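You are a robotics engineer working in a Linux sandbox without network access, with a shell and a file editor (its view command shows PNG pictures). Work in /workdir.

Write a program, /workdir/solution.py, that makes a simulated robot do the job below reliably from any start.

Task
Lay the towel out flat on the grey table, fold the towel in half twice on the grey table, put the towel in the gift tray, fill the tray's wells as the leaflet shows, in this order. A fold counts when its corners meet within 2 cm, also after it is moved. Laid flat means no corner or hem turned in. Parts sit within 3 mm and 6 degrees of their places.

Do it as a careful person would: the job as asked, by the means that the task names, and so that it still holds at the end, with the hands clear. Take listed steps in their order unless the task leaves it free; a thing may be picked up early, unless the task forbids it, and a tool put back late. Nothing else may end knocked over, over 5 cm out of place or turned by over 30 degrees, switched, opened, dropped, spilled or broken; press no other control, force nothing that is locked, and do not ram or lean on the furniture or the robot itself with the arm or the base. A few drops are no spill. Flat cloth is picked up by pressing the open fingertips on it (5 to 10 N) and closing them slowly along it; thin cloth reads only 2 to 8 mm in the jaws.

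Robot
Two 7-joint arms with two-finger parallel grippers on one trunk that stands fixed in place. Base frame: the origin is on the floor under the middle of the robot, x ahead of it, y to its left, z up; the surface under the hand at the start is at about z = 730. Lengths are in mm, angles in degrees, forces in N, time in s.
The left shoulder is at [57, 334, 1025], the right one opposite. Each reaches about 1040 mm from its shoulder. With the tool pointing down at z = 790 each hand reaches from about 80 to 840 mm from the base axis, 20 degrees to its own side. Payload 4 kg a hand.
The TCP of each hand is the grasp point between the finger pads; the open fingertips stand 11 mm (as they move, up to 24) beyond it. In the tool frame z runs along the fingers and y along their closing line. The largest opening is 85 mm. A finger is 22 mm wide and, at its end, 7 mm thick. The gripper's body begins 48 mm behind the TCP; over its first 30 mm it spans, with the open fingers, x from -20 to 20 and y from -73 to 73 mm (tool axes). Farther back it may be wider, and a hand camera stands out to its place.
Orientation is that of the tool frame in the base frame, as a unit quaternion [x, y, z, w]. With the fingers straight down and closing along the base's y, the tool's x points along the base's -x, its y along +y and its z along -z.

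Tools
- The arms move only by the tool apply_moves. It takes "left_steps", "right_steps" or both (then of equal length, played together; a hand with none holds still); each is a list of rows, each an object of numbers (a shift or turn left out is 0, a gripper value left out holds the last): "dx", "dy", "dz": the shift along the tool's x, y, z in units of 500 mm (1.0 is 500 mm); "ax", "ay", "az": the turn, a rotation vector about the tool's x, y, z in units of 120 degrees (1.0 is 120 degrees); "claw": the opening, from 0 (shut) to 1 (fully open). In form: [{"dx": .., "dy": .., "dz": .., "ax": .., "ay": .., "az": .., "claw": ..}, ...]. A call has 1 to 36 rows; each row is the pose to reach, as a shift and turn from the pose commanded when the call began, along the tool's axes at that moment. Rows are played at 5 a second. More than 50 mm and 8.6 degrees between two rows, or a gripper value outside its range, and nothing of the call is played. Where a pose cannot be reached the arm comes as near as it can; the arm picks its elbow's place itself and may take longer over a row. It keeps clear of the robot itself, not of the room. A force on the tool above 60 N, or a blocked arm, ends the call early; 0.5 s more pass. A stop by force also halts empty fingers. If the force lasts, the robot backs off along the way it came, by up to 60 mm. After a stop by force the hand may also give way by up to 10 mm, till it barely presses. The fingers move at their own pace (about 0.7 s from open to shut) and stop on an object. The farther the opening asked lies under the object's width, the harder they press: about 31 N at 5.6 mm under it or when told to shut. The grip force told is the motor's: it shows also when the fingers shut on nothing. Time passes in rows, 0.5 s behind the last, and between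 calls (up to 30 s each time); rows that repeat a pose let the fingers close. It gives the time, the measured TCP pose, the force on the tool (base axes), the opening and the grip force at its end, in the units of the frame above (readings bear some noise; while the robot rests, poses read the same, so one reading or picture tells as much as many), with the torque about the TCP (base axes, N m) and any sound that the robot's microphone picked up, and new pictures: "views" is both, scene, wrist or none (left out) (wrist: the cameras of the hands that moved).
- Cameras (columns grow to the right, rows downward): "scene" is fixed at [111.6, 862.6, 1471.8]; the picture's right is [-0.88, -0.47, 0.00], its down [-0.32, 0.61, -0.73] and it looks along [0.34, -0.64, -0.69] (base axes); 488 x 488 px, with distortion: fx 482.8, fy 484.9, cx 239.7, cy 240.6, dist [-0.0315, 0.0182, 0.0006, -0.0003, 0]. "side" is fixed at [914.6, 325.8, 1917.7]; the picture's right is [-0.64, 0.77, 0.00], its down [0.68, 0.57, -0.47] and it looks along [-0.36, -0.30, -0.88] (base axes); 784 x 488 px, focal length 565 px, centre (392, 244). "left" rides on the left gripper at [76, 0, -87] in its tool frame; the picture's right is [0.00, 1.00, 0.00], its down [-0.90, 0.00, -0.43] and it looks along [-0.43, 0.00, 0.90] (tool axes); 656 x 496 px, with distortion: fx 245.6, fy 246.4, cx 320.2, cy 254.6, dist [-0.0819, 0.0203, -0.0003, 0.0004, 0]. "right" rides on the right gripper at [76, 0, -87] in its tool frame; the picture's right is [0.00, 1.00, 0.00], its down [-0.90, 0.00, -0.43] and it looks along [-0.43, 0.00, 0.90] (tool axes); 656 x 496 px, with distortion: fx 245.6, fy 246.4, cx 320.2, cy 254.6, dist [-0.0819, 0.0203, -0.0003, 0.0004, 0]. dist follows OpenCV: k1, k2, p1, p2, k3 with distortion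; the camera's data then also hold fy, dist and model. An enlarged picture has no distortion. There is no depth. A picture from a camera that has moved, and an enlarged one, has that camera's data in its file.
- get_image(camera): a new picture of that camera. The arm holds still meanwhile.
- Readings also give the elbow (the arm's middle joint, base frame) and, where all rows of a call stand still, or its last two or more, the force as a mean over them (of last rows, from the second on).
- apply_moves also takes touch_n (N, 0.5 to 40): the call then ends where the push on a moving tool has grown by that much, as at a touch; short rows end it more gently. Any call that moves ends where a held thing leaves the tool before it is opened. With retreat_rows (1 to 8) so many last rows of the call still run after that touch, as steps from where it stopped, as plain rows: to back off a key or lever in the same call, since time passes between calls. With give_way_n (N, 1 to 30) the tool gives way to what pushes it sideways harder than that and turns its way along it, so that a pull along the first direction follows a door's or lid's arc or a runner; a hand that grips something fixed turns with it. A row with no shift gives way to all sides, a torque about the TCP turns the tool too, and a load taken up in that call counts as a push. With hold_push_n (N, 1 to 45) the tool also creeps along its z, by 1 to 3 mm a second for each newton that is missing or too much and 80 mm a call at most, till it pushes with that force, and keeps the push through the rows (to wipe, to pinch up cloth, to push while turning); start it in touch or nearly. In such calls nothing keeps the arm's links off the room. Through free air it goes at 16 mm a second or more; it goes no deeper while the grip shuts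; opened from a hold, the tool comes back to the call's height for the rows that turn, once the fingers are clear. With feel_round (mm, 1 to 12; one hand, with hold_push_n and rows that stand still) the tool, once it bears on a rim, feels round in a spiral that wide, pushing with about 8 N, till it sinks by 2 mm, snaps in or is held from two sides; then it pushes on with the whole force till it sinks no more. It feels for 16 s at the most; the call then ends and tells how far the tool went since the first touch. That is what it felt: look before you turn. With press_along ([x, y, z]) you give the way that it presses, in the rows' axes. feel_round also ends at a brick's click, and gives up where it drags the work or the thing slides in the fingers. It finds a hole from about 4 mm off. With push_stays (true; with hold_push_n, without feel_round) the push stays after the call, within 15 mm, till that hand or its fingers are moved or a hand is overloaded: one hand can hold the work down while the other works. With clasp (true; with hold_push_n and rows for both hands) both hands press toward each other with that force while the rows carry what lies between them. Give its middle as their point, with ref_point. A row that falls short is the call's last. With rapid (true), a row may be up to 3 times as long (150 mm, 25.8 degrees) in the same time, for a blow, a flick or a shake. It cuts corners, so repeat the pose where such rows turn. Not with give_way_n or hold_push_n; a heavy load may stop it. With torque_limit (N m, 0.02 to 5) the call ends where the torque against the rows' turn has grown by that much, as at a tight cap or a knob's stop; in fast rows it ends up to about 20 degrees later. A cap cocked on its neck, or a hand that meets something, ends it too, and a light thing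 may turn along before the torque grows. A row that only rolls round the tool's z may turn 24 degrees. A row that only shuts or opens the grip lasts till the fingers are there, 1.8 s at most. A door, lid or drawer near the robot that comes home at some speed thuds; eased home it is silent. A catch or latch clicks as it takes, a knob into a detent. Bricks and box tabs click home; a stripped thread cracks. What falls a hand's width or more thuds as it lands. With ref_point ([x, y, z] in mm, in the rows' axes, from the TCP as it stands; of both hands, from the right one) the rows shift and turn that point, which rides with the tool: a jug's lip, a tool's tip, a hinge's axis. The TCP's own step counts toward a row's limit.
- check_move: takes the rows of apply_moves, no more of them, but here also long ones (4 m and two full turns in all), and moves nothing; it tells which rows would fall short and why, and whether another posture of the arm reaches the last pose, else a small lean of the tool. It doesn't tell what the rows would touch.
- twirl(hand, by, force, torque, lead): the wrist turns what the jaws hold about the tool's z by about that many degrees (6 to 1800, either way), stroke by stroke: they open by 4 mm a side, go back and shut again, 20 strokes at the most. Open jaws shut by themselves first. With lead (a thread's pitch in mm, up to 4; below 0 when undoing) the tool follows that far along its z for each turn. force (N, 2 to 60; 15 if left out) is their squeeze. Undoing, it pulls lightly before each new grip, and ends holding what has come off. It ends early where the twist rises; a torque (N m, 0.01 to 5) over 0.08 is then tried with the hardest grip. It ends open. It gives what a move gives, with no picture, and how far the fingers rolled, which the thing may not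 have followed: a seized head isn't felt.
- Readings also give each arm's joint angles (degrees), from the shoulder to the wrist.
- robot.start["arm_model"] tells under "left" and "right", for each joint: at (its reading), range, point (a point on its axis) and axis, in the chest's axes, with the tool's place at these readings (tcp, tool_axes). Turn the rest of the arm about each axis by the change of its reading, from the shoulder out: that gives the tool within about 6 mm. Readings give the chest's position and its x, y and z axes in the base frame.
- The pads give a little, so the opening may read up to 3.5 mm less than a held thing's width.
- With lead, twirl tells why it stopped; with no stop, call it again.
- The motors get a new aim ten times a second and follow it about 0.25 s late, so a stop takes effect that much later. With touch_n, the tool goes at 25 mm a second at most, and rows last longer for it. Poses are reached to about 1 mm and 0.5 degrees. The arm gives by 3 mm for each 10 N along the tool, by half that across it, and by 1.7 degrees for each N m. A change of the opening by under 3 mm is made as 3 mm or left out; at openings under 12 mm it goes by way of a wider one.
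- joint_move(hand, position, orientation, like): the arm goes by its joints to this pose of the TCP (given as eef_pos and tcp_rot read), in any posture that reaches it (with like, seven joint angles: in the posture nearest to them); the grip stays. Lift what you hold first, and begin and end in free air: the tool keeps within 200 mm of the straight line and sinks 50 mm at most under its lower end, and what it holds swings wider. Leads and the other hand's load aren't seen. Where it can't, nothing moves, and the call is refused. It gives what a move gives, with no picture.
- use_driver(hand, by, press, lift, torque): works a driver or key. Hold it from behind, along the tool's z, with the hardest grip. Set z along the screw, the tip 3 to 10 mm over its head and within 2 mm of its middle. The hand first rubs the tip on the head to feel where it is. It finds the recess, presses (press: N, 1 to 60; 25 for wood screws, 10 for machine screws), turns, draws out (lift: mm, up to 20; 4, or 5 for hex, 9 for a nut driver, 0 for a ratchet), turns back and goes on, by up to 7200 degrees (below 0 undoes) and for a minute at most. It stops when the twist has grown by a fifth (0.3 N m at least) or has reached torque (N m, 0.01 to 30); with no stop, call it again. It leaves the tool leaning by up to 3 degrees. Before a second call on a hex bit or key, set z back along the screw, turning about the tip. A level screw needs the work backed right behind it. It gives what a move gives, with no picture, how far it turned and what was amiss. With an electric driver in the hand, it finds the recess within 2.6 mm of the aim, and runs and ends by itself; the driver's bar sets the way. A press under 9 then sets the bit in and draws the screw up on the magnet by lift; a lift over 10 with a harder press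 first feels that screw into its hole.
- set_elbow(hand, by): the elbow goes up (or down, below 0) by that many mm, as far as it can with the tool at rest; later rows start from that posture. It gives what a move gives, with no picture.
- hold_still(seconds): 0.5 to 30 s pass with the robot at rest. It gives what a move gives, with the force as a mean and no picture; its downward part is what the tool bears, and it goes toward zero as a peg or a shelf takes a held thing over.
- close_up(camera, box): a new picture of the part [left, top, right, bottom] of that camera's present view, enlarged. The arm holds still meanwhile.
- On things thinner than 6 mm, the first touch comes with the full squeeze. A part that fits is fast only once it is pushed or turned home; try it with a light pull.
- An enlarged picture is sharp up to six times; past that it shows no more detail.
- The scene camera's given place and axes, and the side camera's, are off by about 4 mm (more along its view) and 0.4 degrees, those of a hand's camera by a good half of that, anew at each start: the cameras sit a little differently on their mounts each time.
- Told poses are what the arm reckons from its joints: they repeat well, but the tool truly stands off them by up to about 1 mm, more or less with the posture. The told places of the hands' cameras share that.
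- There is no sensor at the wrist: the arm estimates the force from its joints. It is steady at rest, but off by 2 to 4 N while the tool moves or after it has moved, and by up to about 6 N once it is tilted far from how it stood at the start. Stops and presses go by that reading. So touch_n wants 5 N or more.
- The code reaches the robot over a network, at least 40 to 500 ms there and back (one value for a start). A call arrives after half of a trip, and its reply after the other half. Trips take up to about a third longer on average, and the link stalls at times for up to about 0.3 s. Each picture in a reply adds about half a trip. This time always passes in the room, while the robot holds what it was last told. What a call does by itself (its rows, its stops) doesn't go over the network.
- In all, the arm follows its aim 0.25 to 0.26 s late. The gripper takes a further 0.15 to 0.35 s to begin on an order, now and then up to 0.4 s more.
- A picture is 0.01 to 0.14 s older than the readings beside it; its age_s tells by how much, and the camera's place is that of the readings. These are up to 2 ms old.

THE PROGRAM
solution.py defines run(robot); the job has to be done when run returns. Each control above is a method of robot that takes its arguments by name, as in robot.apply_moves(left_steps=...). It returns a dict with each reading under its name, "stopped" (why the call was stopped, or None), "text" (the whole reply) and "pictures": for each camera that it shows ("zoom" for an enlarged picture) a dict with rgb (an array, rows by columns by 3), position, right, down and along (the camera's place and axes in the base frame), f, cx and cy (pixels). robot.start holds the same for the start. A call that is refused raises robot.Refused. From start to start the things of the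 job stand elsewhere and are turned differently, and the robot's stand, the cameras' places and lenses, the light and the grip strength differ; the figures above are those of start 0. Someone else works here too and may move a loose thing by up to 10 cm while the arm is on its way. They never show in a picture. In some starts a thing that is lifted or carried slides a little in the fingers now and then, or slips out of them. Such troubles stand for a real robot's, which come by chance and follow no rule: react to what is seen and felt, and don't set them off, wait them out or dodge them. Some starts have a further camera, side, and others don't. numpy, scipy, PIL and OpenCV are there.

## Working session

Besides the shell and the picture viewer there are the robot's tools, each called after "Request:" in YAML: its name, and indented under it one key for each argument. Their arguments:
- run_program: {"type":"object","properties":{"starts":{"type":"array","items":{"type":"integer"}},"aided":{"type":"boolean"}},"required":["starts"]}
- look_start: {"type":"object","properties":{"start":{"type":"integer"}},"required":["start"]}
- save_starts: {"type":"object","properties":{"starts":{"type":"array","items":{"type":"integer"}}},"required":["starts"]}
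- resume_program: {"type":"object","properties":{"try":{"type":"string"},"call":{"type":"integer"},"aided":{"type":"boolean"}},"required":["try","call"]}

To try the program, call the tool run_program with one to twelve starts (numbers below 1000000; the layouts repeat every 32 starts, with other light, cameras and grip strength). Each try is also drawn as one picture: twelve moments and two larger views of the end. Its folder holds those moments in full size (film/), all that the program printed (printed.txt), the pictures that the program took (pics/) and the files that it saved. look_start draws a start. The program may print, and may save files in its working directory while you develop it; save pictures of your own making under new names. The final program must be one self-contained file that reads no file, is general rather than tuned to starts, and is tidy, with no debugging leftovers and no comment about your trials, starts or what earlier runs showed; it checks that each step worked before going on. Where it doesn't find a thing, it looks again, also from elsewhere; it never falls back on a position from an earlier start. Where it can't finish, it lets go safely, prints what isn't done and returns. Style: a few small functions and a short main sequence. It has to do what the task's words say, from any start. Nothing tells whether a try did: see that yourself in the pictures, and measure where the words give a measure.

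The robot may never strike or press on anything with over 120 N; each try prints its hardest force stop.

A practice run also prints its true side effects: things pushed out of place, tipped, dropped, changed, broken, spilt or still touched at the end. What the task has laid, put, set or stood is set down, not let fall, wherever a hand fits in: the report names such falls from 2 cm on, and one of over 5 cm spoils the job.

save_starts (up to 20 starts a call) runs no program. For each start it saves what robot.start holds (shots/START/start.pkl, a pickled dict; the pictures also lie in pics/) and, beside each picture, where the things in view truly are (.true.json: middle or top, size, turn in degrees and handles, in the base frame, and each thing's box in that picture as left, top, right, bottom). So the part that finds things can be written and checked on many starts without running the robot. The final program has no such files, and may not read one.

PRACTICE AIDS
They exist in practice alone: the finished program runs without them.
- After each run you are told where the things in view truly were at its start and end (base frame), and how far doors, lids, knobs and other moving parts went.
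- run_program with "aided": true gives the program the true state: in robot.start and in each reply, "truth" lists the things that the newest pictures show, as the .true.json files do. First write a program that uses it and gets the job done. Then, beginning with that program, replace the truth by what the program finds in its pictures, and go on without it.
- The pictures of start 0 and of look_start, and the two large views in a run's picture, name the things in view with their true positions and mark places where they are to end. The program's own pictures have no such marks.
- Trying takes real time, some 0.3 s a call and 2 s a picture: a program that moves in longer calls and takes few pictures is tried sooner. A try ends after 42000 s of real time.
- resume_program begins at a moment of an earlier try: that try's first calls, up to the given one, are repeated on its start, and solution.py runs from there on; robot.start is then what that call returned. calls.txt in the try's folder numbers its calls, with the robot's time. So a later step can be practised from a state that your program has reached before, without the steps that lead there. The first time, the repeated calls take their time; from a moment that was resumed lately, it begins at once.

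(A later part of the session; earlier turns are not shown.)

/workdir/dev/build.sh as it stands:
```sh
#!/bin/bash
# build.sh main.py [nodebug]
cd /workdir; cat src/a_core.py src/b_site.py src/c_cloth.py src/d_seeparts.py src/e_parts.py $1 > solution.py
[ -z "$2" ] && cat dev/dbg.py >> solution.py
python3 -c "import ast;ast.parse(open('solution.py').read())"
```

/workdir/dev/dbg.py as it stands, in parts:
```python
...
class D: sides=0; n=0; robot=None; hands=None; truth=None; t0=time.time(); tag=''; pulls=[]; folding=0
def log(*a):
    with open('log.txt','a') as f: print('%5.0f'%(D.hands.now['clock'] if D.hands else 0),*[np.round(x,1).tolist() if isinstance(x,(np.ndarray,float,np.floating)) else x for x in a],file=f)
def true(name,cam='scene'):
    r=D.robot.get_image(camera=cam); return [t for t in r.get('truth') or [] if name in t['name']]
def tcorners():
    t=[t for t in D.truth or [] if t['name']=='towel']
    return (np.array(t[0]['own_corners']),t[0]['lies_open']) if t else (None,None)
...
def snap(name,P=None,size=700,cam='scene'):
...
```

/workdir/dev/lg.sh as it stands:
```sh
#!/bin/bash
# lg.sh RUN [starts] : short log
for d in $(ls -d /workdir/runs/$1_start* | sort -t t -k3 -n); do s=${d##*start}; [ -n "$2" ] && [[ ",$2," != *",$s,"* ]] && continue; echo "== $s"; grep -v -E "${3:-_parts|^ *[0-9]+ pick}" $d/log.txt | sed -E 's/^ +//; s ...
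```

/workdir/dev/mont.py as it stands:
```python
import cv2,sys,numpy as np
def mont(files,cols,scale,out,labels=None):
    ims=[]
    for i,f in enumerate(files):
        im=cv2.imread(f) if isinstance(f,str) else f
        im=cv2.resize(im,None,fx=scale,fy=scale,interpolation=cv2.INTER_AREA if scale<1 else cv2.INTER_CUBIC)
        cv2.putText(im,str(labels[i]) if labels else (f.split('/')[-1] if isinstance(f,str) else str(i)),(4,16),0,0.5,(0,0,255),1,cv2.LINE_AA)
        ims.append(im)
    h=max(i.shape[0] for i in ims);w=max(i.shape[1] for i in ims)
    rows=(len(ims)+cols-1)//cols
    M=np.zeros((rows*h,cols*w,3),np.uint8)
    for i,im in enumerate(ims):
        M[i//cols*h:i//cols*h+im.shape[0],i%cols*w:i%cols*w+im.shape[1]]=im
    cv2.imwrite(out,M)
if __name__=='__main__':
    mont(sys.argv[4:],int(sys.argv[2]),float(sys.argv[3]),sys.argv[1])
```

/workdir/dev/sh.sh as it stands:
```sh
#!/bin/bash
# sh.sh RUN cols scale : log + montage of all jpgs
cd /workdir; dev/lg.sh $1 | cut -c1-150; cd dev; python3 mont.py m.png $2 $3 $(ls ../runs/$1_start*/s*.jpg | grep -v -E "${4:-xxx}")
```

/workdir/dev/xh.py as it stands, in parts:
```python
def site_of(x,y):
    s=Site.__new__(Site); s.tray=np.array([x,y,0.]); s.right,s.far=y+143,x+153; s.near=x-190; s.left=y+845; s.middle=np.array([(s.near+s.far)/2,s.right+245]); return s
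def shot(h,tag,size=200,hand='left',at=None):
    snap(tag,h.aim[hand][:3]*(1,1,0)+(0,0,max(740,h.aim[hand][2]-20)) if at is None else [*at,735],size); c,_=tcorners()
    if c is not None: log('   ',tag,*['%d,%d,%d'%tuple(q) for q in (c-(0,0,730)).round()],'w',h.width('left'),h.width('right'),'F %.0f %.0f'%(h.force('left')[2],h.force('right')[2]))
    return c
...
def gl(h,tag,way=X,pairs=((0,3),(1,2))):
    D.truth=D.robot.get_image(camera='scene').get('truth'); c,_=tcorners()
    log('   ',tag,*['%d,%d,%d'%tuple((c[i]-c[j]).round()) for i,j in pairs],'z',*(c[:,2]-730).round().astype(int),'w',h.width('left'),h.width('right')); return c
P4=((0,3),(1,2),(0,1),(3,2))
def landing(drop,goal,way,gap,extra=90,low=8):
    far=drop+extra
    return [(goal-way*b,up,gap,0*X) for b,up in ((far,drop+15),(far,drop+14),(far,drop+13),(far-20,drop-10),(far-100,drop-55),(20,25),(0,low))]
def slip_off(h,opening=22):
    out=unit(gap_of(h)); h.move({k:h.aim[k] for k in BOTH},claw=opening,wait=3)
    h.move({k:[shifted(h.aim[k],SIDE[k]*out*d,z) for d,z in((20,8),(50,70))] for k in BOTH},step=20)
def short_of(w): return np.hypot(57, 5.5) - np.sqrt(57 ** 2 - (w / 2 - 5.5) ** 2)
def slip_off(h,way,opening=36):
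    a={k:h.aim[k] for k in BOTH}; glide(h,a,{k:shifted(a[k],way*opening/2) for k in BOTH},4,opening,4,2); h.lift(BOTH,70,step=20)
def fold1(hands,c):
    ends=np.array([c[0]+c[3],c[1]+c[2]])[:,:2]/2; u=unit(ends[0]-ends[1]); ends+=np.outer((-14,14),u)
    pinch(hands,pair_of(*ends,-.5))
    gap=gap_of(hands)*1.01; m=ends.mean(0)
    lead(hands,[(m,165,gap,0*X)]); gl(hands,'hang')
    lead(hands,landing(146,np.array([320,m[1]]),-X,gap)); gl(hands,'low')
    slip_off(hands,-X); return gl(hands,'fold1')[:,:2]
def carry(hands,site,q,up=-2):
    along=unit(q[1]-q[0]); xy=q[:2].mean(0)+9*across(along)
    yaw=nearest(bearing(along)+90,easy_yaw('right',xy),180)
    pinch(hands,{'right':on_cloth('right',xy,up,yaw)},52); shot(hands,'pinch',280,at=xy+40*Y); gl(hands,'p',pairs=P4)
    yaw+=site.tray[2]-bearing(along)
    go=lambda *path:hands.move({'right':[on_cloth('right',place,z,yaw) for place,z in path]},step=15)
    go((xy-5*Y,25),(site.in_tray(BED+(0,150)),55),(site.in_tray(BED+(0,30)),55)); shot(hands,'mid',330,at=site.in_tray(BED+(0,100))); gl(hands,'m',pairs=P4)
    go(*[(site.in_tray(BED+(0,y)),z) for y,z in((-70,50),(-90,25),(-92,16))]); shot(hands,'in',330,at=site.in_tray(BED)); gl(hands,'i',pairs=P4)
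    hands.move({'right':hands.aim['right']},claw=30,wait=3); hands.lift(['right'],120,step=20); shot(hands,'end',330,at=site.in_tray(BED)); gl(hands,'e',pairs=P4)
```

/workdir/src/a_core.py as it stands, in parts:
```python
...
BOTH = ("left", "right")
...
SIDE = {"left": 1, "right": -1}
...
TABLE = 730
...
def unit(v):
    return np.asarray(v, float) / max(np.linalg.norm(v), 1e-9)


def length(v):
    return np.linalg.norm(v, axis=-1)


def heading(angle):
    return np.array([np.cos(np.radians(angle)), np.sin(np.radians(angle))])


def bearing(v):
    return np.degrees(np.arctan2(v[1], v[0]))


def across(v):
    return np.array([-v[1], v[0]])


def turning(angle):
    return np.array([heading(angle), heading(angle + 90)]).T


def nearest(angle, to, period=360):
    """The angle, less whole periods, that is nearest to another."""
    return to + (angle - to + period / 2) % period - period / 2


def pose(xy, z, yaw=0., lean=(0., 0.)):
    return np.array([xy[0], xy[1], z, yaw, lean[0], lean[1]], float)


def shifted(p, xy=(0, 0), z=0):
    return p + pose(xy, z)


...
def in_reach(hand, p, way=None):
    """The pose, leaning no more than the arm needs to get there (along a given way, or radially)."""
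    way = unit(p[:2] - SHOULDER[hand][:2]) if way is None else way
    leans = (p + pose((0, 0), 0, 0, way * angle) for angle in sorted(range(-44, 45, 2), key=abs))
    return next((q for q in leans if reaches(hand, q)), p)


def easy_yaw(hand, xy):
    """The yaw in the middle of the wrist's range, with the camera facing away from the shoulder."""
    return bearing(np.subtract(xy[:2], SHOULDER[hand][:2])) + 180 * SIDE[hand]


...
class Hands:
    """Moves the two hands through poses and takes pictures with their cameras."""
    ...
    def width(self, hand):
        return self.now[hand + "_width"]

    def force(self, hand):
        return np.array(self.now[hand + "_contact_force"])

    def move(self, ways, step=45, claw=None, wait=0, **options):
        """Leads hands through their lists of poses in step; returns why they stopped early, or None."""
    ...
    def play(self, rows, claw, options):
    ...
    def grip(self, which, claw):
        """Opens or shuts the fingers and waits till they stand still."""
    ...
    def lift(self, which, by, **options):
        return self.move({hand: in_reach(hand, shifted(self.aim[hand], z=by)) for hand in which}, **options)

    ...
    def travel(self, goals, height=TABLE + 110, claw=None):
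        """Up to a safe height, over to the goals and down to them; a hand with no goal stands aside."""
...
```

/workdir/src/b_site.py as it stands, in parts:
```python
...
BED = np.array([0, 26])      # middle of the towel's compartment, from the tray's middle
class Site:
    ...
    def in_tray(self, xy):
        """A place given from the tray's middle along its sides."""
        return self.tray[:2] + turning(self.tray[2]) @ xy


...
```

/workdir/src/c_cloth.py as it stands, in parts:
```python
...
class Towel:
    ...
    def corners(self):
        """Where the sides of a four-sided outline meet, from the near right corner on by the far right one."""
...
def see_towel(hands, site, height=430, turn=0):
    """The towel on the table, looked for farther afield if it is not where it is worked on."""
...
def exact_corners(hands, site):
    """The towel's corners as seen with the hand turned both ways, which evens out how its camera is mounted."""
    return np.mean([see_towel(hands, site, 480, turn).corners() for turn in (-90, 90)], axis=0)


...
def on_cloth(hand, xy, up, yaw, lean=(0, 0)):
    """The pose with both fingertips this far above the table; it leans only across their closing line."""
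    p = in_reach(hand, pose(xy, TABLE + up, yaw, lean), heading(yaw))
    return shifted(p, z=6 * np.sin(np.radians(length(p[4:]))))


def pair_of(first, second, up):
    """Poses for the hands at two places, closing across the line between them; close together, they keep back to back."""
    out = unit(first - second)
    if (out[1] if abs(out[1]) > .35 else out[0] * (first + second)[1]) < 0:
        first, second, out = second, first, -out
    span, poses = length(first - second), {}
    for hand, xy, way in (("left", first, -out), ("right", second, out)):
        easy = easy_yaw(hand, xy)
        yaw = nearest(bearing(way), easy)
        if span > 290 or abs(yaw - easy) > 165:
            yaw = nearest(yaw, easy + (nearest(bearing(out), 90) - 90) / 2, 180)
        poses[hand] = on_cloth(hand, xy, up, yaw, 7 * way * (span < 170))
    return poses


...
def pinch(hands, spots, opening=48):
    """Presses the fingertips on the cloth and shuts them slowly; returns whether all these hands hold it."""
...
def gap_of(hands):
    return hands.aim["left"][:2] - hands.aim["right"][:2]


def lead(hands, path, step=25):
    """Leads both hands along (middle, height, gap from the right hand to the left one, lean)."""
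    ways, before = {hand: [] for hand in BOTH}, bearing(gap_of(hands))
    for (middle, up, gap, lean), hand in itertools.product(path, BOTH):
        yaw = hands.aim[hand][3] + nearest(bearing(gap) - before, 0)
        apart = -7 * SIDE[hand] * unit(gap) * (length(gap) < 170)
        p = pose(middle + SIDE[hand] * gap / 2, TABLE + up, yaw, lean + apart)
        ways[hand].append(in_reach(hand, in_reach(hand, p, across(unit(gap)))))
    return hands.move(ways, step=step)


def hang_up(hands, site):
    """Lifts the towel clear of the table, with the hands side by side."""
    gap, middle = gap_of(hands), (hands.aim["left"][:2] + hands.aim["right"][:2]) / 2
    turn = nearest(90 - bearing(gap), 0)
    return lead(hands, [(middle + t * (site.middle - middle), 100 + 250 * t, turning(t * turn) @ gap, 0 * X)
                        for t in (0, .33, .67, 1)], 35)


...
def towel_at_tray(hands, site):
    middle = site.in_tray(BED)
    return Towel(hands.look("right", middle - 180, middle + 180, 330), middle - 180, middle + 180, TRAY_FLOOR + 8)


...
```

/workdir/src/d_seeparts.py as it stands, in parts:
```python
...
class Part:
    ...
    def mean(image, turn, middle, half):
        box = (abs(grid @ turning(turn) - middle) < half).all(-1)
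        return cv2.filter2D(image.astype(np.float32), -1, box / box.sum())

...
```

View /workdir/dev/m.png

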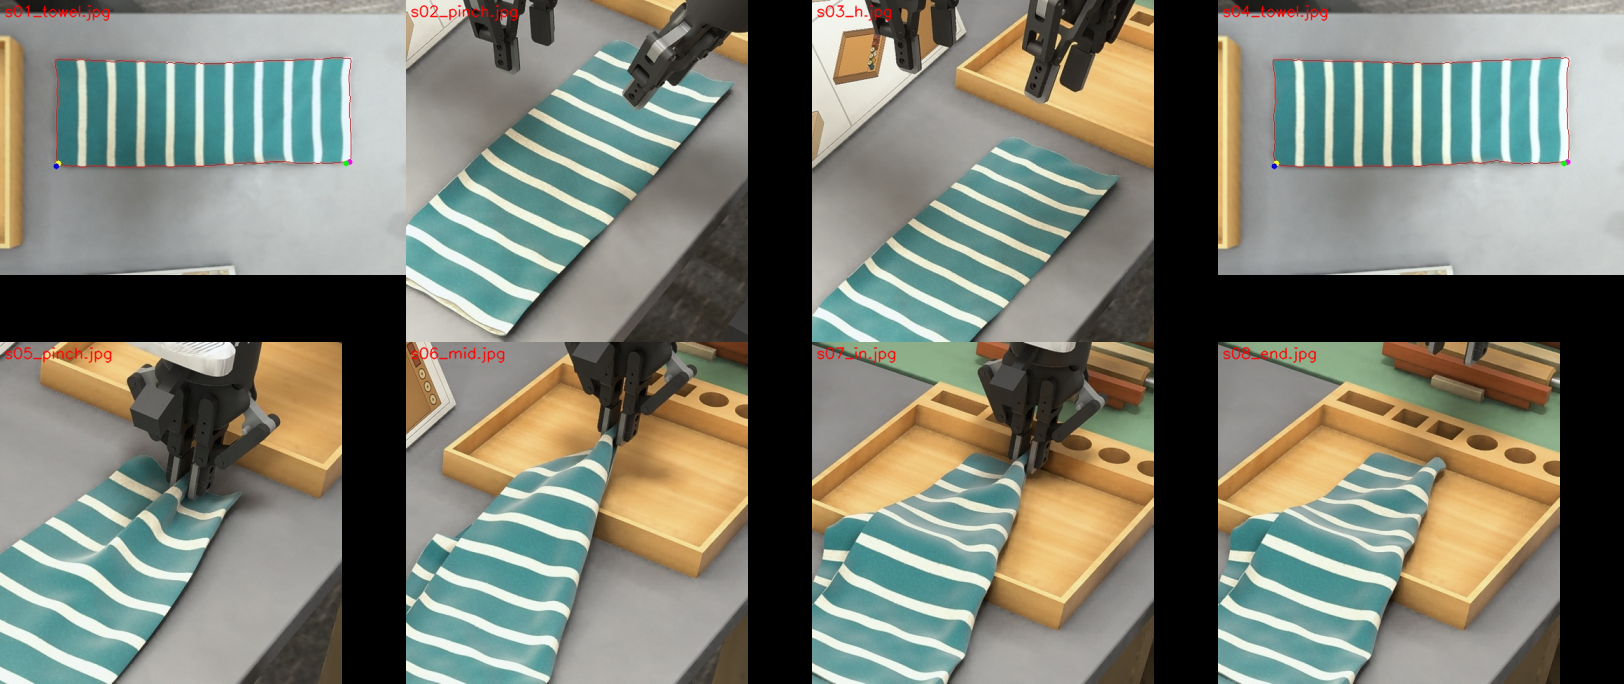

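```bash
cd /workdir; ls shots/0 shots/0/pics 2>/dev/null | head -20; cat > dev/t9.py <<'E'
import json,glob,numpy as np
L={}
for s in range(32):
    T={}
    for f in glob.glob('/workdir/shots/%d/**/*.true.json'%s,recursive=True):
        j=json.load(open(f)); j=j if isinstance(j,list) else j.get('things',j)
        for t in j: T[t['name']]=t
    tr=T.get('gift tray'); lf=T.get('gift tray leaflet')
    L[s]=tr['centre'][:2]
    print(s,np.round(tr['centre'][:2]).astype(int),round(tr['yaw']), (np.round(np.subtract(lf['centre'][:2],tr['centre'][:2])).astype(int),round(lf['yaw'])) if lf else None,end=' | ')
print(lf)
E
python3 dev/t9.py | sed 's/array//g; s/  */ /g'
```

```text
shots/0:
pics
start.pkl

shots/0/pics:
000_left.json
000_left.png
000_left.true.json
000_right.json
000_right.png
000_right.true.json
000_scene.json
000_scene.png
000_scene.true.json
000_side.json
000_side.png
000_side.true.json
0 [ 475 -275] -90 (([315, 159]), -92) | 1 [ 475 -375] -90 (([299, 233]), -79) | 2 [ 525 -125] -90 None | 3 [ 575 -275] -90 (([319, 57]), -80) | 4 [ 475 -325] -90 None | 5 [ 475 -275] -90 (([319, 154]), -87) | 6 [ 425 -375] -90 (([309, 111]), -79) | 7 [ 425 -325] -90 (([309, 171]), -99) | 8 [ 425 -425] -90 (([314, 231]), -82) | 9 [ 375 -425] -90 (([302, 65]), -100) | 10 [ 475 -375] -90 (([278, 149]), -95) | 11 [425 -25] -90 (([282, 242]), -86) | 12 [ 375 -475] -90 (([309, 198]), -99) | 13 [475 -75] -90 None | 14 [ 475 -375] -90 (([293, 177]), -100) | 15 [ 425 -475] -90 (([258, 174]), -90) | 16 [ 475 -375] -90 (([306, 72]), -100) | 17 [ 425 -625] -90 (([308, 130]), -91) | 18 [ 375 -475] -90 (([331, 85]), -87) | 19 [ 575 -275] -90 (([308, 180]), -77) | 20 [ 425 -325] -90 (([332, 220]), -89) | 21 [ 375 -375] -90 (([269, 69]), -91) | 22 [ 475 -275] -90 (([310, 104]), -99) | 23 [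 425 -525] -90 (([295, 59]), -87) | 24 [ 475 -375] -90 (([294, 191]), -99) | 25 [ 475 -375] -90 (([309, 173]), -88) | 26 [ 425 -325] -90 (([282, 238]), -83) | 27 [ 475 -375] -90 (([338, 60]), -85) | 28 [ 475 -275] -90 (([285, 158]), -81) | 29 [ 475 -275] -90 (([312, 101]), -85) | 30 [ 375 -425] -90 (([310, 120]), -77) | 31 [ 475 -375] -90 (([297, 79]), -83) | {'name': 'gift tray leaflet', 'centre': [772.0, -296.0, 863.0], 'size': [420.0, 193.0, 265.0], 'yaw': -83.0, 'tilt': 0, 'foot_top_z': [730.0, 995.0], 'box': [-20, 264, 138, 432]}
```

```bash
cd /workdir; python3 - <<'E'
s=open('dev/xh.py').read()
s=s.replace("np.array([320,m[1]])","np.array([300,338])")
s=s[:s.index('def carry')]
s+='''def scoop(hands,spots,inward,W=48):
    """spots: poses at the inner finger's face"""
    w=np.linspace(W,0,13); sh=short_of(w)
    at=lambda p,k,z=0:shifted(p,-inward*w[k]/2,z-sh[k])
    hands.travel({h:at(p,0,40) for h,p in spots.items()},claw=W); hands.move({h:[at(p,0,z) for z in(22,8,3,0)] for h,p in spots.items()},step=25,wait=1)
    f=[hands.force(h)[2] for h in spots]
    hands.play({h:[at(p,k) for k in range(1,13)] for h,p in spots.items()},w[1:],{}); hands.grip(spots,0); log('  scoop F',*f,'w',*[hands.width(h) for h in spots])
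'''
open('dev/xh.py','w').write(s)
E
cat > dev/x16.py <<'E'
def run(robot):
    hands=Hands(robot); site=site_of(425,-25)
    c=fold1(hands,gl(hands,'begin'))
    q=see_towel(hands,site).corners(); ends=(q[[0,1]]+q[[3,2]])/2; ends[:,1]+=c[:,1].mean()-ends[1,1]
    ends+=np.outer((13,-16),unit(ends[1]-ends[0]))
    pinch(hands,pair_of(*ends,-2.5)); shot(hands,'pinch',330,at=ends.mean(0)); gl(hands,'p',pairs=P4)
    gap=gap_of(hands)*1.01; m=ends.mean(0); goal=np.array([370,site.right+90])
    lead(hands,[(m,225,gap,0*X)]); gl(hands,'hang',pairs=P4); snap('h',[*m,850],330)
    lead(hands,landing(205,goal,-Y,gap,low=10)); gl(hands,'low',pairs=P4)
    slip_off(hands,-Y); gl(hands,'fold2',pairs=P4)
    D.folding=1; q=see_towel(hands,site).corners()
    along=unit(q[1]-q[0]); n=across(along); xy=q[:2].mean(0)+32*n; yaw=nearest(bearing(along),easy_yaw('right',xy),180)
    scoop(hands,{'right':on_cloth('right',xy,1,yaw)},n); shot(hands,'pinch',200,at=xy); gl(hands,'p',pairs=P4)
    go=lambda *path:hands.move({'right':[on_cloth('right',place,z,yaw) for place,z in path]},step=20)
    go((xy+20*Y,100),(xy+40*Y,220)); snap('h',[*xy,850],330); gl(hands,'hang',pairs=P4)
    go(*[(xy+b*Y,z) for b,z in ((200,200),(180,175),(100,130),(0,25),(-20,12))]); shot(hands,'low',300,at=xy+60*Y); gl(hands,'low',pairs=P4)
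    hands.move({'right':hands.aim['right']},claw=36,wait=3); hands.lift(['right'],120,step=20); shot(hands,'end',300,at=xy+60*Y); gl(hands,'e',pairs=P4)
E
cat dev/xh.py dev/x16.py > dev/cur.py; dev/build.sh dev/cur.py
```

```text
(no output)
```

Request:
resume_program:
  try: "034_start11"
  call: 138
  aided: true

```text
start 11: the program ran to its end; ended at 390 s after 49 calls; force stops 0; side effects: none; picture: runs/045_start11/film.png
truly, at the start (base frame, mm): towel middle [471.0, 316.0, 756.0], its own corners [[419.0, 425.0, 735.0], [435.0, 302.0, 731.0], [428.0, 191.0, 733.0], [506.0, 394.0, 736.0]], 20% lying open; grey table top [565.0, 305.0, 730.0], turned -90.0 degrees; gift tray top [425.0, 1.0, 735.0], turned -90.0 degrees; cedar block middle [458.0, 727.0, 752.0], turned -41.0 degrees; cedar block middle [310.0, 525.0, 752.0], turned -30.0 degrees; soap bar middle [491.0, 544.0, 752.0], turned -54.0 degrees; teal mending spool middle [300.0, 594.0, 753.0], turned 26.0 degrees; yellow mending spool middle [681.0, 698.0, 753.0], turned -70.0 degrees; cream mending spool middle [394.0, 652.0, 753.0], turned 168.0 degrees; gift tray middle [425.0, -25.0, 745.0], turned -90.0 degrees; gift tray leaflet middle [707.0, 217.0, 863.0], turned -86.0 degrees
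truly, at the end (base frame, mm): towel middle [382.0, 280.0, 753.0], its own corners [[322.0, 331.0, 731.0], [314.0, 242.0, 731.0], [412.0, 285.0, 732.0], [346.0, 317.0, 731.0]], 21% lying open; grey table top [565.0, 305.0, 730.0], turned -90.0 degrees; gift tray top [425.0, 1.0, 735.0], turned -90.0 degrees; cedar block middle [458.0, 727.0, 752.0], turned -41.0 degrees; cedar block middle [538.0, 706.0, 752.0], turned -30.0 degrees; soap bar middle [674.0, 555.0, 752.0], turned -60.0 degrees; teal mending spool middle [298.0, 706.0, 753.0], turned 35.0 degrees; yellow mending spool middle [681.0, 698.0, 753.0], turned -70.0 degrees; cream mending spool middle [373.0, 736.0, 753.0], turned 177.0 degrees; gift tray leaflet middle [707.0, 217.0, 863.0], turned -86.0 degrees
```

```bash
cd /workdir; dev/sh.sh 045 4 0.7 begin
```

```text
== 11
299 begin -291,6,10 -292,4,0 z 11 1 1 1 w 85.3 85.3
311 pinch l(414,567) w 2.7 r(414,183) w 2.3
314 hang -8,4,-1 -16,2,-2 z 32 34 36 33 w 2.7 2.3
320 low -2,5,-1 -4,4,-1 z 1 1 2 2 w 2.7 2.3
324 fold1 -2,5,-1 -4,3,-1 z 1 1 2 2 w 35.9 36.3
328 s01 0.52 [152,421,152,417] blunt 4 open 0.52 
345 pinch l(413,339) lean 6 w 4.0 r(290,339) lean 6 w 3.6
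345 pinch 435,529,2 426,152,1 428,149,2 436,523,3 w 4.0 3.6 4
345 p -1,6,-1 -2,3,-1 9,377,1 8,374,1 z 2 1 2 3 w 4.0 3.6
349 hang -79,2,-36 -94,16,-35 11,32,0 -4,46,1 z 1 1 36 37 w 2.7 3.6
356 low -97,46,0 -112,42,0 8,9,0 -7,5,0 z 1 1 1 1 w 2.7 3.6
360 fold2 -97,46,0 -112,41,0 8,9,0 -7,4,0 z 1 1 1 1 w 35.9 36.8
366 s04 0.32 [140,167,202,204] blunt 6 open 0.30 01:8,9 23:7,-4
377 scoop.5 w 2.1
377 pinch 345,438,1 337,430,1 450,390,1 443,394,1 w 48.1 2.1 6
377 p -98,44,0 -113,40,0 8,8,0 -7,4,0 z 1 1 1 1 w 48.1 2.1
382 hang -34,25,-36 -110,29,-19 19,56,0 -57,60,17 z 1 1 20 37 w 48.1 2.1
384 SHORT r [380,197,742,-185,0,0] at [380,283,946,-185] n: row 2 (row 2: joint 4 at its end (1 is at the shoulder); short by 10.0 mm and 0.0 degrees)
384 low 326,330,1 310,249,1 419,272,16 348,317,32 w 48.1 2.1 0
384 low -22,14,-31 -106,-23,-15 16,81,0 -68,44,16 z 1 1 16 32 w 48.1 2.1
389 end 322,331,1 314,242,1 412,285,2 346,317,1 w 48.1 35.9 -1
389 e -24,14,0 -98,-43,-1 8,89,0 -66,32,-1 z 1 1 2 1 w 48.1 35.9
389 END real 422
```

View /workdir/dev/m.png

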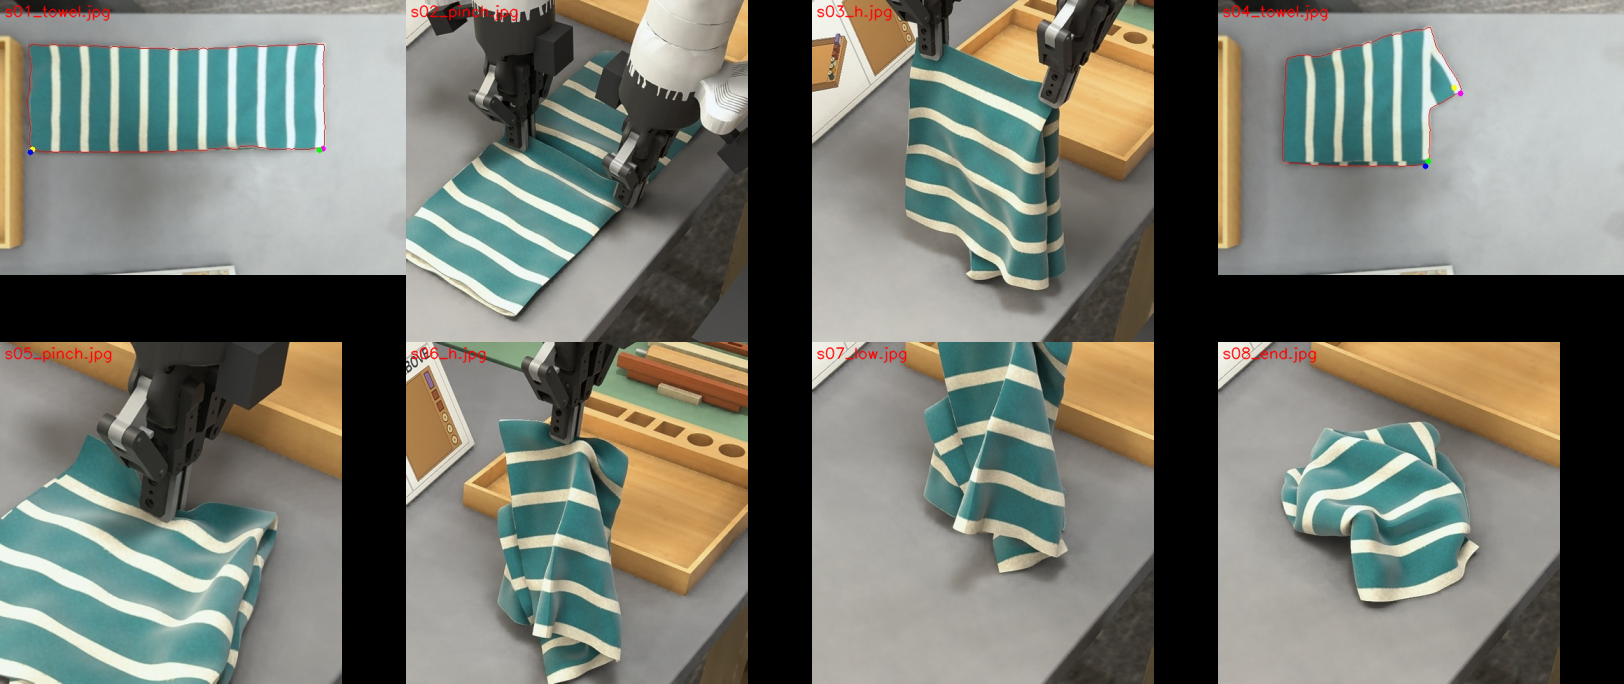

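```bash
cd /workdir; python3 - <<'E'
s=open('src/c_cloth.py').read()
s=s.replace("if span > 290 or","if span > 240 or")
old=s[s.index('def lead(hands'):s.index('def hang_up')]
new='''def lead(hands, path, step=25, rigid=False):
    """Leads both hands along (middle, height, gap from the right hand to the left one, lean).

    Led rigidly, they keep their leans along the gap.
    """
    ways, before = {hand: [] for hand in BOTH}, unit(gap_of(hands))
    for (middle, up, gap, lean), hand in itertools.product(path, BOTH):
        yaw = hands.aim[hand][3] + nearest(bearing(gap) - bearing(before), 0)
        own = hands.aim[hand][4:] @ before if rigid else -7 * SIDE[hand] * (length(gap) < 170)
        p = pose(middle + SIDE[hand] * gap / 2, TABLE + up, yaw, lean + own * unit(gap))
        ways[hand].append(in_reach(hand, in_reach(hand, p, across(unit(gap)))))
    return hands.move(ways, step=step)


'''
s=s.replace(old,new); open('src/c_cloth.py','w').write(s)
E
cat >> dev/xh.py <<'E'
def regather(hands,spots,W):
    hands.move({h:[shifted(p,z=8)] for h,p in spots.items()}); hands.move({h:hands.aim[h] for h in spots},claw=W,wait=2)
    w=np.linspace(W,0,11); sh=short_of(w)
    hands.move({h:[shifted(p,z=z-sh[0]) for z in(3,0)] for h,p in spots.items()},wait=1)
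    hands.play({h:[shifted(p,k%2*1.5*heading(p[3]),-sh[k]) for k in range(1,11)] for h,p in spots.items()},w[1:],{}); hands.grip(spots,0)
def midline(q,a,b):
    ends=(q[[0,1]]+q[[3,2]])/2; return ends+np.outer((a,-b),unit(ends[1]-ends[0]))
def allgaps(h,tag):
    D.truth=D.robot.get_image(camera='scene').get('truth'); c,_=tcorners()
    log('   ',tag,*['%d,%d,%d'%tuple(q) for q in (c-[*c[:,:2].mean(0),730]).round()],'max %d'%max(length(a-b) for a in c for b in c),'w',h.width('left'),h.width('right')); return c
def foldB1(hands,site):
    q=exact_corners(hands,site); c=allgaps(hands,'begin'); ends=midline(q,14,14); log('off',ends[:,1]-c[:,1].mean())
    pinch(hands,pair_of(*ends,-.5)); gap=gap_of(hands)*1.01; m=ends.mean(0); turn=nearest(90-bearing(gap),0); goal=np.array([site.far-65,site.right+190])
    lead(hands,[(m,120,gap,0*X)]+[(m,225,turning(t*turn)@gap,0*X) for t in(0,.33,.67,1)],rigid=True); allgaps(hands,'hang')
    lead(hands,landing(205,goal,X,gap_of(hands),extra=65),rigid=True); slip_off(hands,X); allgaps(hands,'fold1')
def foldB2(hands,site,W=44,up=-1.5):
    D.folding=1; q=see_towel(hands,site).corners(); ends=midline(q,16,14); sp=pair_of(*ends,up)
    pinch(hands,sp); allgaps(hands,'p1'); regather(hands,sp,W); shot(hands,'p2',300,at=ends.mean(0))
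    gap=gap_of(hands)*1.01; m=ends.mean(0); goal=np.array([site.near+150,site.right+95]); gap=X*np.sign(gap[0])*length(gap)
    lead(hands,[(m,150,gap,0*X)],rigid=True); allgaps(hands,'hang'); snap('h',[*m,820],300)
    lead(hands,landing(125,goal,-Y,gap,low=10),rigid=True); allgaps(hands,'low')
    slip_off(hands,-Y); allgaps(hands,'fold2')
def transferB(hands,site):
    q=see_towel(hands,site).corners(); along=unit(q[2]-q[1]); n=across(along); D0=38
    sp=pair_of(q[2]-16*along+D0*n,q[1]+16*along+D0*n,1)
    scoop(hands,sp,n,52); m=(sp['left']+sp['right'])[:2]/2; shot(hands,'scoop',260,at=m)
    gap=Y*length(gap_of(hands)); goal=site.in_tray(BED+(78,20))
    lead(hands,[(m-30*X,100,gap,0*X),(m-80*X,225,gap,0*X),(goal-240*X,225,gap,0*X)],rigid=True); allgaps(hands,'hang'); snap('h',[*(goal-240*X),860],330)
    lead(hands,landing(195,goal,X,gap,extra=40,low=16),rigid=True); allgaps(hands,'low')
    slip_off(hands,X); shot(hands,'end',300,at=site.in_tray(BED)); allgaps(hands,'end')
E
cat > dev/x17.py <<'E'
def run(robot):
    hands=Hands(robot); site=site_of(575,-275)
    foldB1(hands,site); foldB2(hands,site); transferB(hands,site)
E
cat dev/xh.py dev/x17.py > dev/cur.py; dev/build.sh dev/cur.py
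```

```text
(no output)
```

Request:
resume_program:
  try: "034_start19"
  call: 95
  aided: true

```text
start 19: the program ran to its end; ended at 310 s after 57 calls; force stops 0; side effects: none; picture: runs/046_start19/film.png
truly, at the start (base frame, mm): towel middle [655.0, 48.0, 754.0], its own corners [[632.0, 175.0, 731.0], [611.0, 33.0, 731.0], [566.0, -81.0, 736.0], [753.0, 91.0, 749.0]], 21% lying open; grey table top [715.0, 55.0, 730.0], turned -90.0 degrees; gift tray top [575.0, -249.0, 735.0], turned -90.0 degrees; cedar block middle [525.0, 372.0, 752.0], turned -154.0 degrees; cedar block middle [676.0, 504.0, 752.0], turned -70.0 degrees; soap bar middle [816.0, 382.0, 752.0], turned -81.0 degrees; teal mending spool middle [703.0, 414.0, 753.0], turned 175.0 degrees; yellow mending spool middle [493.0, 306.0, 753.0], turned -145.0 degrees; cream mending spool middle [536.0, 515.0, 753.0], turned -84.0 degrees; gift tray middle [575.0, -275.0, 745.0], turned -90.0 degrees; gift tray leaflet middle [883.0, -95.0, 863.0], turned -77.0 degrees
truly, at the end (base frame, mm): towel middle [565.0, -258.0, 744.0], its own corners [[491.0, -143.0, 739.0], [480.0, -157.0, 741.0], [447.0, -304.0, 759.0], [450.0, -335.0, 761.0]], 33% lying open; grey table top [715.0, 55.0, 730.0], turned -90.0 degrees; gift tray top [575.0, -249.0, 735.0], turned -90.0 degrees; cedar block middle [601.0, 456.0, 752.0], turned -145.0 degrees; cedar block middle [676.0, 504.0, 752.0], turned -70.0 degrees; soap bar middle [816.0, 382.0, 752.0], turned -81.0 degrees; teal mending spool middle [736.0, 456.0, 753.0], turned 179.0 degrees; yellow mending spool middle [466.0, 456.0, 753.0], turned -125.0 degrees; cream mending spool middle [536.0, 515.0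, 753.0], turned -84.0 degrees; gift tray middle [575.0, -275.0, 745.0], turned -90.0 degrees; gift tray leaflet middle [883.0, -95.0, 863.0], turned -77.0 degrees; stretcher middle [630.0, -532.0, 747.0], turned 0.0 degrees; loom beam middle [624.0, -590.0, 743.0], turned -90.0 degrees; cross rail middle [630.0, -648.0, 736.0], turned 0.0 degrees; keeper strip middle [630.0, -700.0, 735.0], turned -90.0 degrees
```

```bash
cd /workdir; dev/sh.sh 046 4 0.7 begin
```

```text
== 19
206 begin 147,206,3 146,-204,1 -145,-208,2 -147,206,2 max 506 w 85.2 84.8
206 off [-0.3,-2.1]
218 pinch l(696,106) w 2.7 r(431,108) w 2.7
223 hang -27,145,33 8,142,32 12,-144,30 7,-143,30 max 291 w 2.7 2.7
233 fold1 -3,147,6 5,147,5 2,-146,1 -3,-147,3 max 294 w 36.4 35.5
237 s03 0.50 [207,296,204,295] blunt 4 open 0.50 01:-8,0 23:5,1
252 pinch l(663,54) w 3.6 r(487,55) w 4.4
252 p1 -1,131,6 6,131,5 -1,-131,1 -4,-131,3 max 262 w 3.6 4.4
263 p2 471,171,6 478,171,6 476,-60,1 474,-59,3 w 4.1 6.0 9
266 hang -4,22,36 5,-2,33 -1,-6,32 0,-12,31 max 34 w 4.1 6.0
272 low -3,2,9 4,2,9 0,2,1 -2,-6,1 max 12 w 4.1 6.0
276 fold2 -3,2,9 4,2,9 0,2,1 -2,-6,1 max 12 w 36.0 36.0
282 s06 0.26 [207,153,206,152] blunt 5 open 0.25 01:-7,1 02:-3,1 03:-1,8 12:4,0 13:6,7 23:2,7
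295 scoop.3 5.4 w 5.3 4.4
295 scoop 434,76,10 440,77,9 435,78,2 433,71,1 w 5.3 4.4 6
300 hang -4,70,51 20,59,38 -7,-50,1 -10,-79,1 max 157 w 2.4 2.4
306 low 26,92,10 14,78,11 -22,-69,28 -18,-101,30 max 198 w 2.4 2.7
310 end 491,-143,9 480,-157,11 447,-304,29 450,-335,31 w 36.4 36.0 -1
310 end 24,92,9 13,78,11 -20,-69,29 -17,-100,31 max 197 w 36.4 36.0
310 END real 850
```

View /workdir/dev/m.png

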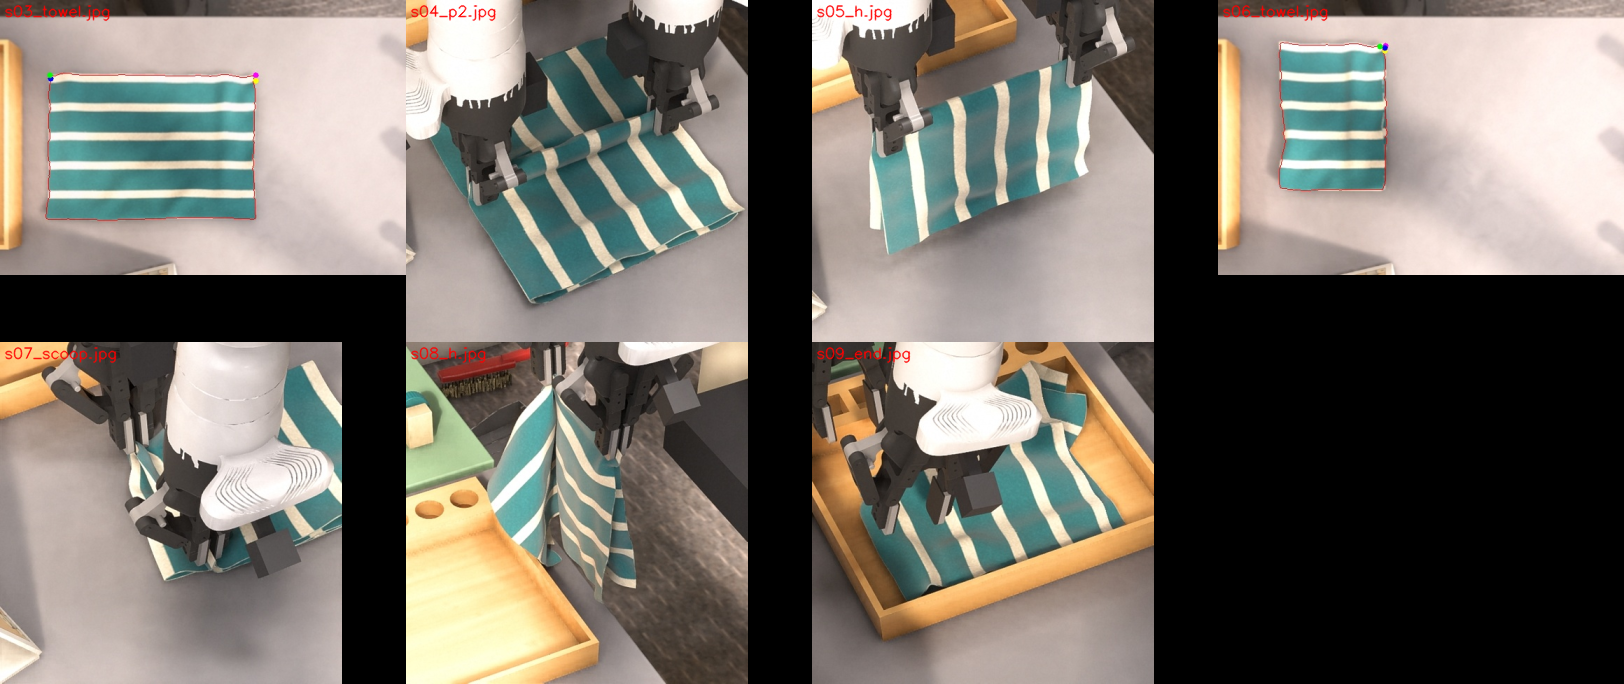

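```bash
cd /workdir; grep -n -E " 28[0-4]\.[0-9] s" runs/046_start19/calls.txt | tr '\n' ';'; cat >> dev/xh.py <<'E'
def scoop(hands,spots,inward,W=52,t=5.5,cap=18):
    w=np.linspace(W,0,13); sh=short_of(w); phi=np.minimum(np.degrees(np.arcsin(np.minimum(1,(t+1)/(w+7)))),cap)
    at=lambda p,k,z=0:p+pose(-inward*w[k]/2,t+z-sh[k]-w[k]/2*np.sin(np.radians(phi[k])),0,inward*phi[k])
    hands.travel({h:at(p,0,40) for h,p in spots.items()},claw=W); hands.move({h:[at(p,0,z) for z in(22,8,3,0)] for h,p in spots.items()},step=25,wait=1)
    f=[hands.force(h)[2] for h in spots]
    hands.play({h:[at(p,k) for k in range(1,13)] for h,p in spots.items()},w[1:],{}); hands.grip(spots,0); log('  scoopF',*f,'w',*[hands.width(h) for h in spots])
def transferB(hands,site,tray=True,D0=38,**k):
    D.folding=0; q=see_towel(hands,site).corners(); along=unit(q[2]-q[1]); n=across(along)
    sp=pair_of(q[2]-16*along+D0*n,q[1]+16*along+D0*n,0)
    scoop(hands,sp,n,D0+14,**k); m=(sp['left']+sp['right'])[:2]/2; shot(hands,'scoop',200,at=m)
    gap=Y*length(gap_of(hands)); goal=site.in_tray(BED+(78,20)) if tray else m+20*X
    lead(hands,[(m-30*X,100,gap,0*X),(m-80*X,225,gap,0*X),(goal-240*X,225,gap,0*X)],rigid=True); allgaps(hands,'hang'); snap('h',[*(goal-240*X),860],330)
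    lead(hands,landing(195,goal,X,gap,extra=40,low=16) if tray else landing(170,goal,X,gap,extra=35,low=12),rigid=True); allgaps(hands,'low')
    slip_off(hands,X); allgaps(hands,'end')
E
cat > dev/x17.py <<'E'
def run(robot):
    hands=Hands(robot); site=site_of(575,-275)
    transferB(hands,site,False); transferB(hands,site); towel_at_tray(hands,site)
E
cat dev/xh.py dev/x17.py > dev/cur.py; dev/build.sh dev/cur.py
```

```text
136:136 282.1 s apply_moves;137:137 282.4 s close_up;
```

Request:
resume_program:
  try: "046_start19"
  call: 137
  aided: true

```text
start 19: the program ran to its end; ended at 349 s after 36 calls; force stops 0; side effects: none; picture: runs/047_start19/film.png
truly, at the start (base frame, mm): towel middle [655.0, 48.0, 754.0], its own corners [[632.0, 175.0, 731.0], [611.0, 33.0, 731.0], [566.0, -81.0, 736.0], [753.0, 91.0, 749.0]], 21% lying open; grey table top [715.0, 55.0, 730.0], turned -90.0 degrees; gift tray top [575.0, -249.0, 735.0], turned -90.0 degrees; cedar block middle [525.0, 372.0, 752.0], turned -154.0 degrees; cedar block middle [676.0, 504.0, 752.0], turned -70.0 degrees; soap bar middle [816.0, 382.0, 752.0], turned -81.0 degrees; teal mending spool middle [703.0, 414.0, 753.0], turned 175.0 degrees; yellow mending spool middle [493.0, 306.0, 753.0], turned -145.0 degrees; cream mending spool middle [536.0, 515.0, 753.0], turned -84.0 degrees; gift tray middle [575.0, -275.0, 745.0], turned -90.0 degrees; gift tray leaflet middle [883.0, -95.0, 863.0], turned -77.0 degrees
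truly, at the end (base frame, mm): towel middle [595.0, -269.0, 746.0], its own corners [[487.0, -206.0, 743.0], [491.0, -205.0, 741.0], [477.0, -312.0, 745.0], [494.0, -352.0, 739.0]], 29% lying open; grey table top [715.0, 55.0, 730.0], turned -90.0 degrees; gift tray top [575.0, -249.0, 735.0], turned -90.0 degrees; cedar block middle [601.0, 456.0, 752.0], turned -145.0 degrees; cedar block middle [676.0, 504.0, 752.0], turned -70.0 degrees; soap bar middle [816.0, 382.0, 752.0], turned -81.0 degrees; teal mending spool middle [736.0, 456.0, 753.0], turned 179.0 degrees; yellow mending spool middle [466.0, 456.0, 753.0], turned -125.0 degrees; cream mending spool middle [536.0, 515.0, 753.0], turned -84.0 degrees; gift tray middle [575.0, -275.0, 745.0], turned -90.0 degrees; stretcher middle [630.0, -532.0, 747.0], turned 0.0 degrees; hand wheel middle [450.0, -560.0, 761.0], turned 90.0 degrees; gift tray leaflet middle [883.0, -95.0, 863.0], turned -77.0 degrees; loom beam middle [624.0, -590.0, 743.0], turned -90.0 degrees
```

```bash
cd /workdir; dev/sh.sh 047 4 0.7 begin
```

```text
== 19
284 s01 0.26 [209,153,209,151] blunt 5 open 0.25 
296 scoopF 2.2 4.1 w 3.2 2.4
296 scoop 423,76,10 422,71,8 418,71,1 416,64,1 w 3.2 2.4 -1
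301 hang 0,73,49 16,71,37 4,-63,-5 -20,-80,-7 max 164 w 2.7 2.4
306 low 8,78,6 31,80,4 2,-70,25 -40,-88,1 max 182 w 2.7 2.4
310 end 8,78,6 31,80,4 1,-70,25 -40,-89,1 max 183 w 35.5 36.0
314 s04 0.32 [194,164,162,183] blunt 3 open 0.32 
327 scoopF 2.9 3.4 w 2.4 5.6
327 scoop 439,75,6 463,77,5 442,-73,24 404,-94,1 w 2.4 5.6 0
334 hang -19,58,63 19,56,58 16,-52,44 -16,-62,48 max 124 w 2.4 3.6
339 low -1,62,13 4,64,11 -10,-44,16 7,-83,9 max 147 w 2.4 3.6
344 end 0,63,13 4,64,11 -10,-43,15 7,-83,9 max 147 w 36.4 36.4
348 s07 0.35 [126,221,197,174] blunt 7 open 0.29 
348 END real 554
```

View /workdir/dev/m.png

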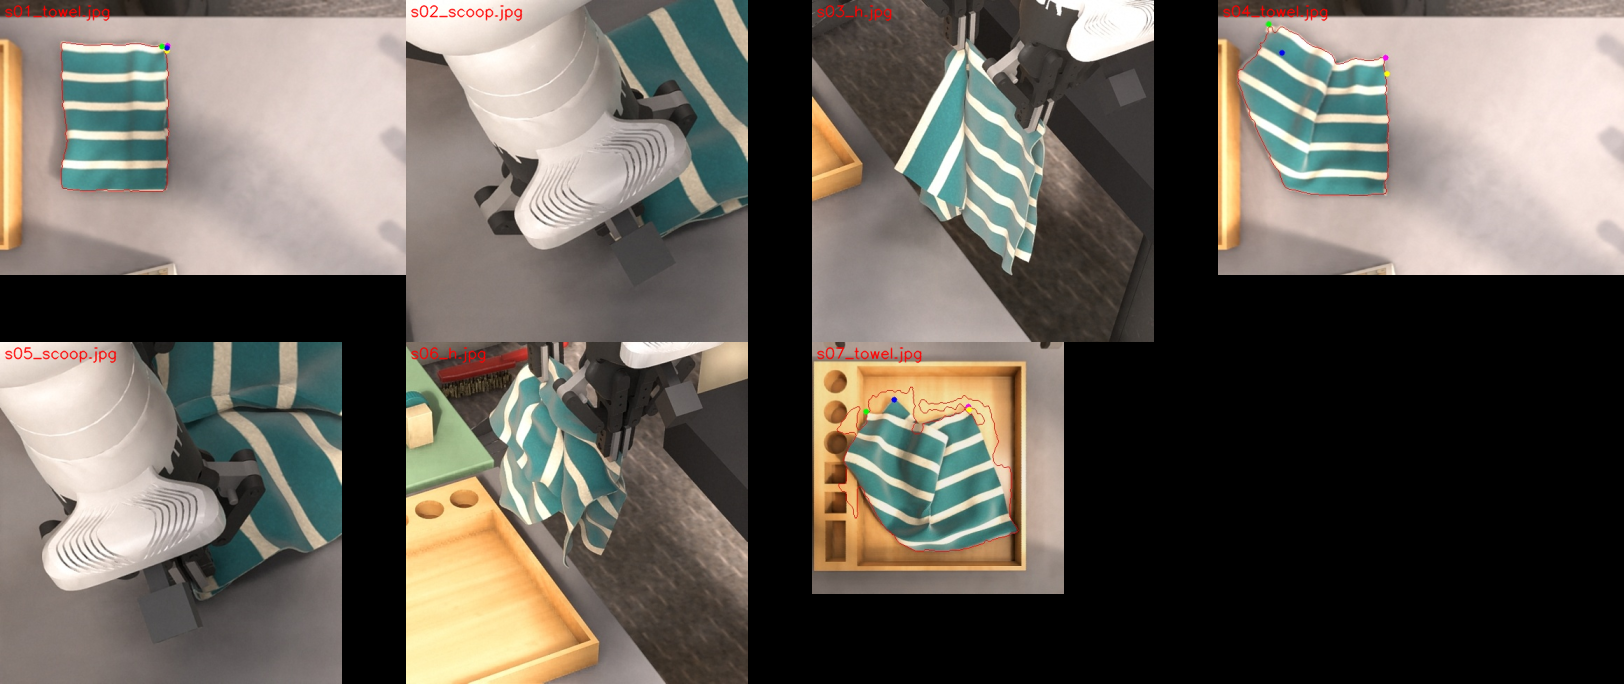

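```bash
cd /workdir; cat >> dev/xh.py <<'E'
def scoop(hands,spots,inward,W=52,t=.5,h=3.5,cap=10):
    w=np.linspace(W,0,15); sh=short_of(w); phi=np.minimum(np.degrees(np.arcsin(np.minimum(1,h/(w+7)))),cap)
    at=lambda p,k,z=0:p+pose(-inward*w[k]/2,t+z-sh[k]-w[k]/2*np.sin(np.radians(phi[k])),0,inward*phi[k])
    hands.travel({h:at(p,0,40) for h,p in spots.items()},claw=W); hands.move({h:[at(p,0,z) for z in(22,8,3,0)] for h,p in spots.items()},step=25,wait=1)
    f=[hands.force(h)[2] for h in spots]
    hands.play({h:[at(p,k) for k in range(1,15)] for h,p in spots.items()},w[1:],{}); hands.grip(spots,0); log('  scoopF',*f,'w',*[hands.width(h) for h in spots])
def transferC(hands,site,tray=True,D0=56,low=14,**k):
    D.folding=0; q=see_towel(hands,site).corners(); along=unit(q[1]-q[0]); n=across(along)
    sp=pair_of(q[1]-14*along+D0*n,q[0]+16*along+D0*n,0)
    scoop(hands,sp,n,D0+12,**k); m=(sp['left']+sp['right'])[:2]/2; snap('scoop',[*m,740],260); allgaps(hands,'scoop')
    gap=X*np.sign(gap_of(hands)[0])*length(gap_of(hands)); goal=site.in_tray(BED+(-15,-10)) if tray else m
    lead(hands,[(m+20*Y,80,gap,0*X),(m+50*Y,140,gap,0*X)],rigid=True); allgaps(hands,'hang'); snap('h',[*(m+50*Y),820],260)
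    lead(hands,[(goal+b*Y,up,gap,0*X) for b,up in((130,140),(115,105),(60,60),(15,30),(0,low+5*tray))],rigid=True,step=15); allgaps(hands,'low')
    hands.move({h:hands.aim[h] for h in BOTH},claw=70,wait=2); hands.lift(BOTH,90,step=20); snap('end',[*goal,740],260); allgaps(hands,'end')
E
cat > dev/x17.py <<'E'
def run(robot):
    hands=Hands(robot); site=site_of(575,-275)
    transferC(hands,site,False); transferC(hands,site); towel_at_tray(hands,site)
E
cat dev/xh.py dev/x17.py > dev/cur.py; dev/build.sh dev/cur.py
```

```text
(no output)
```

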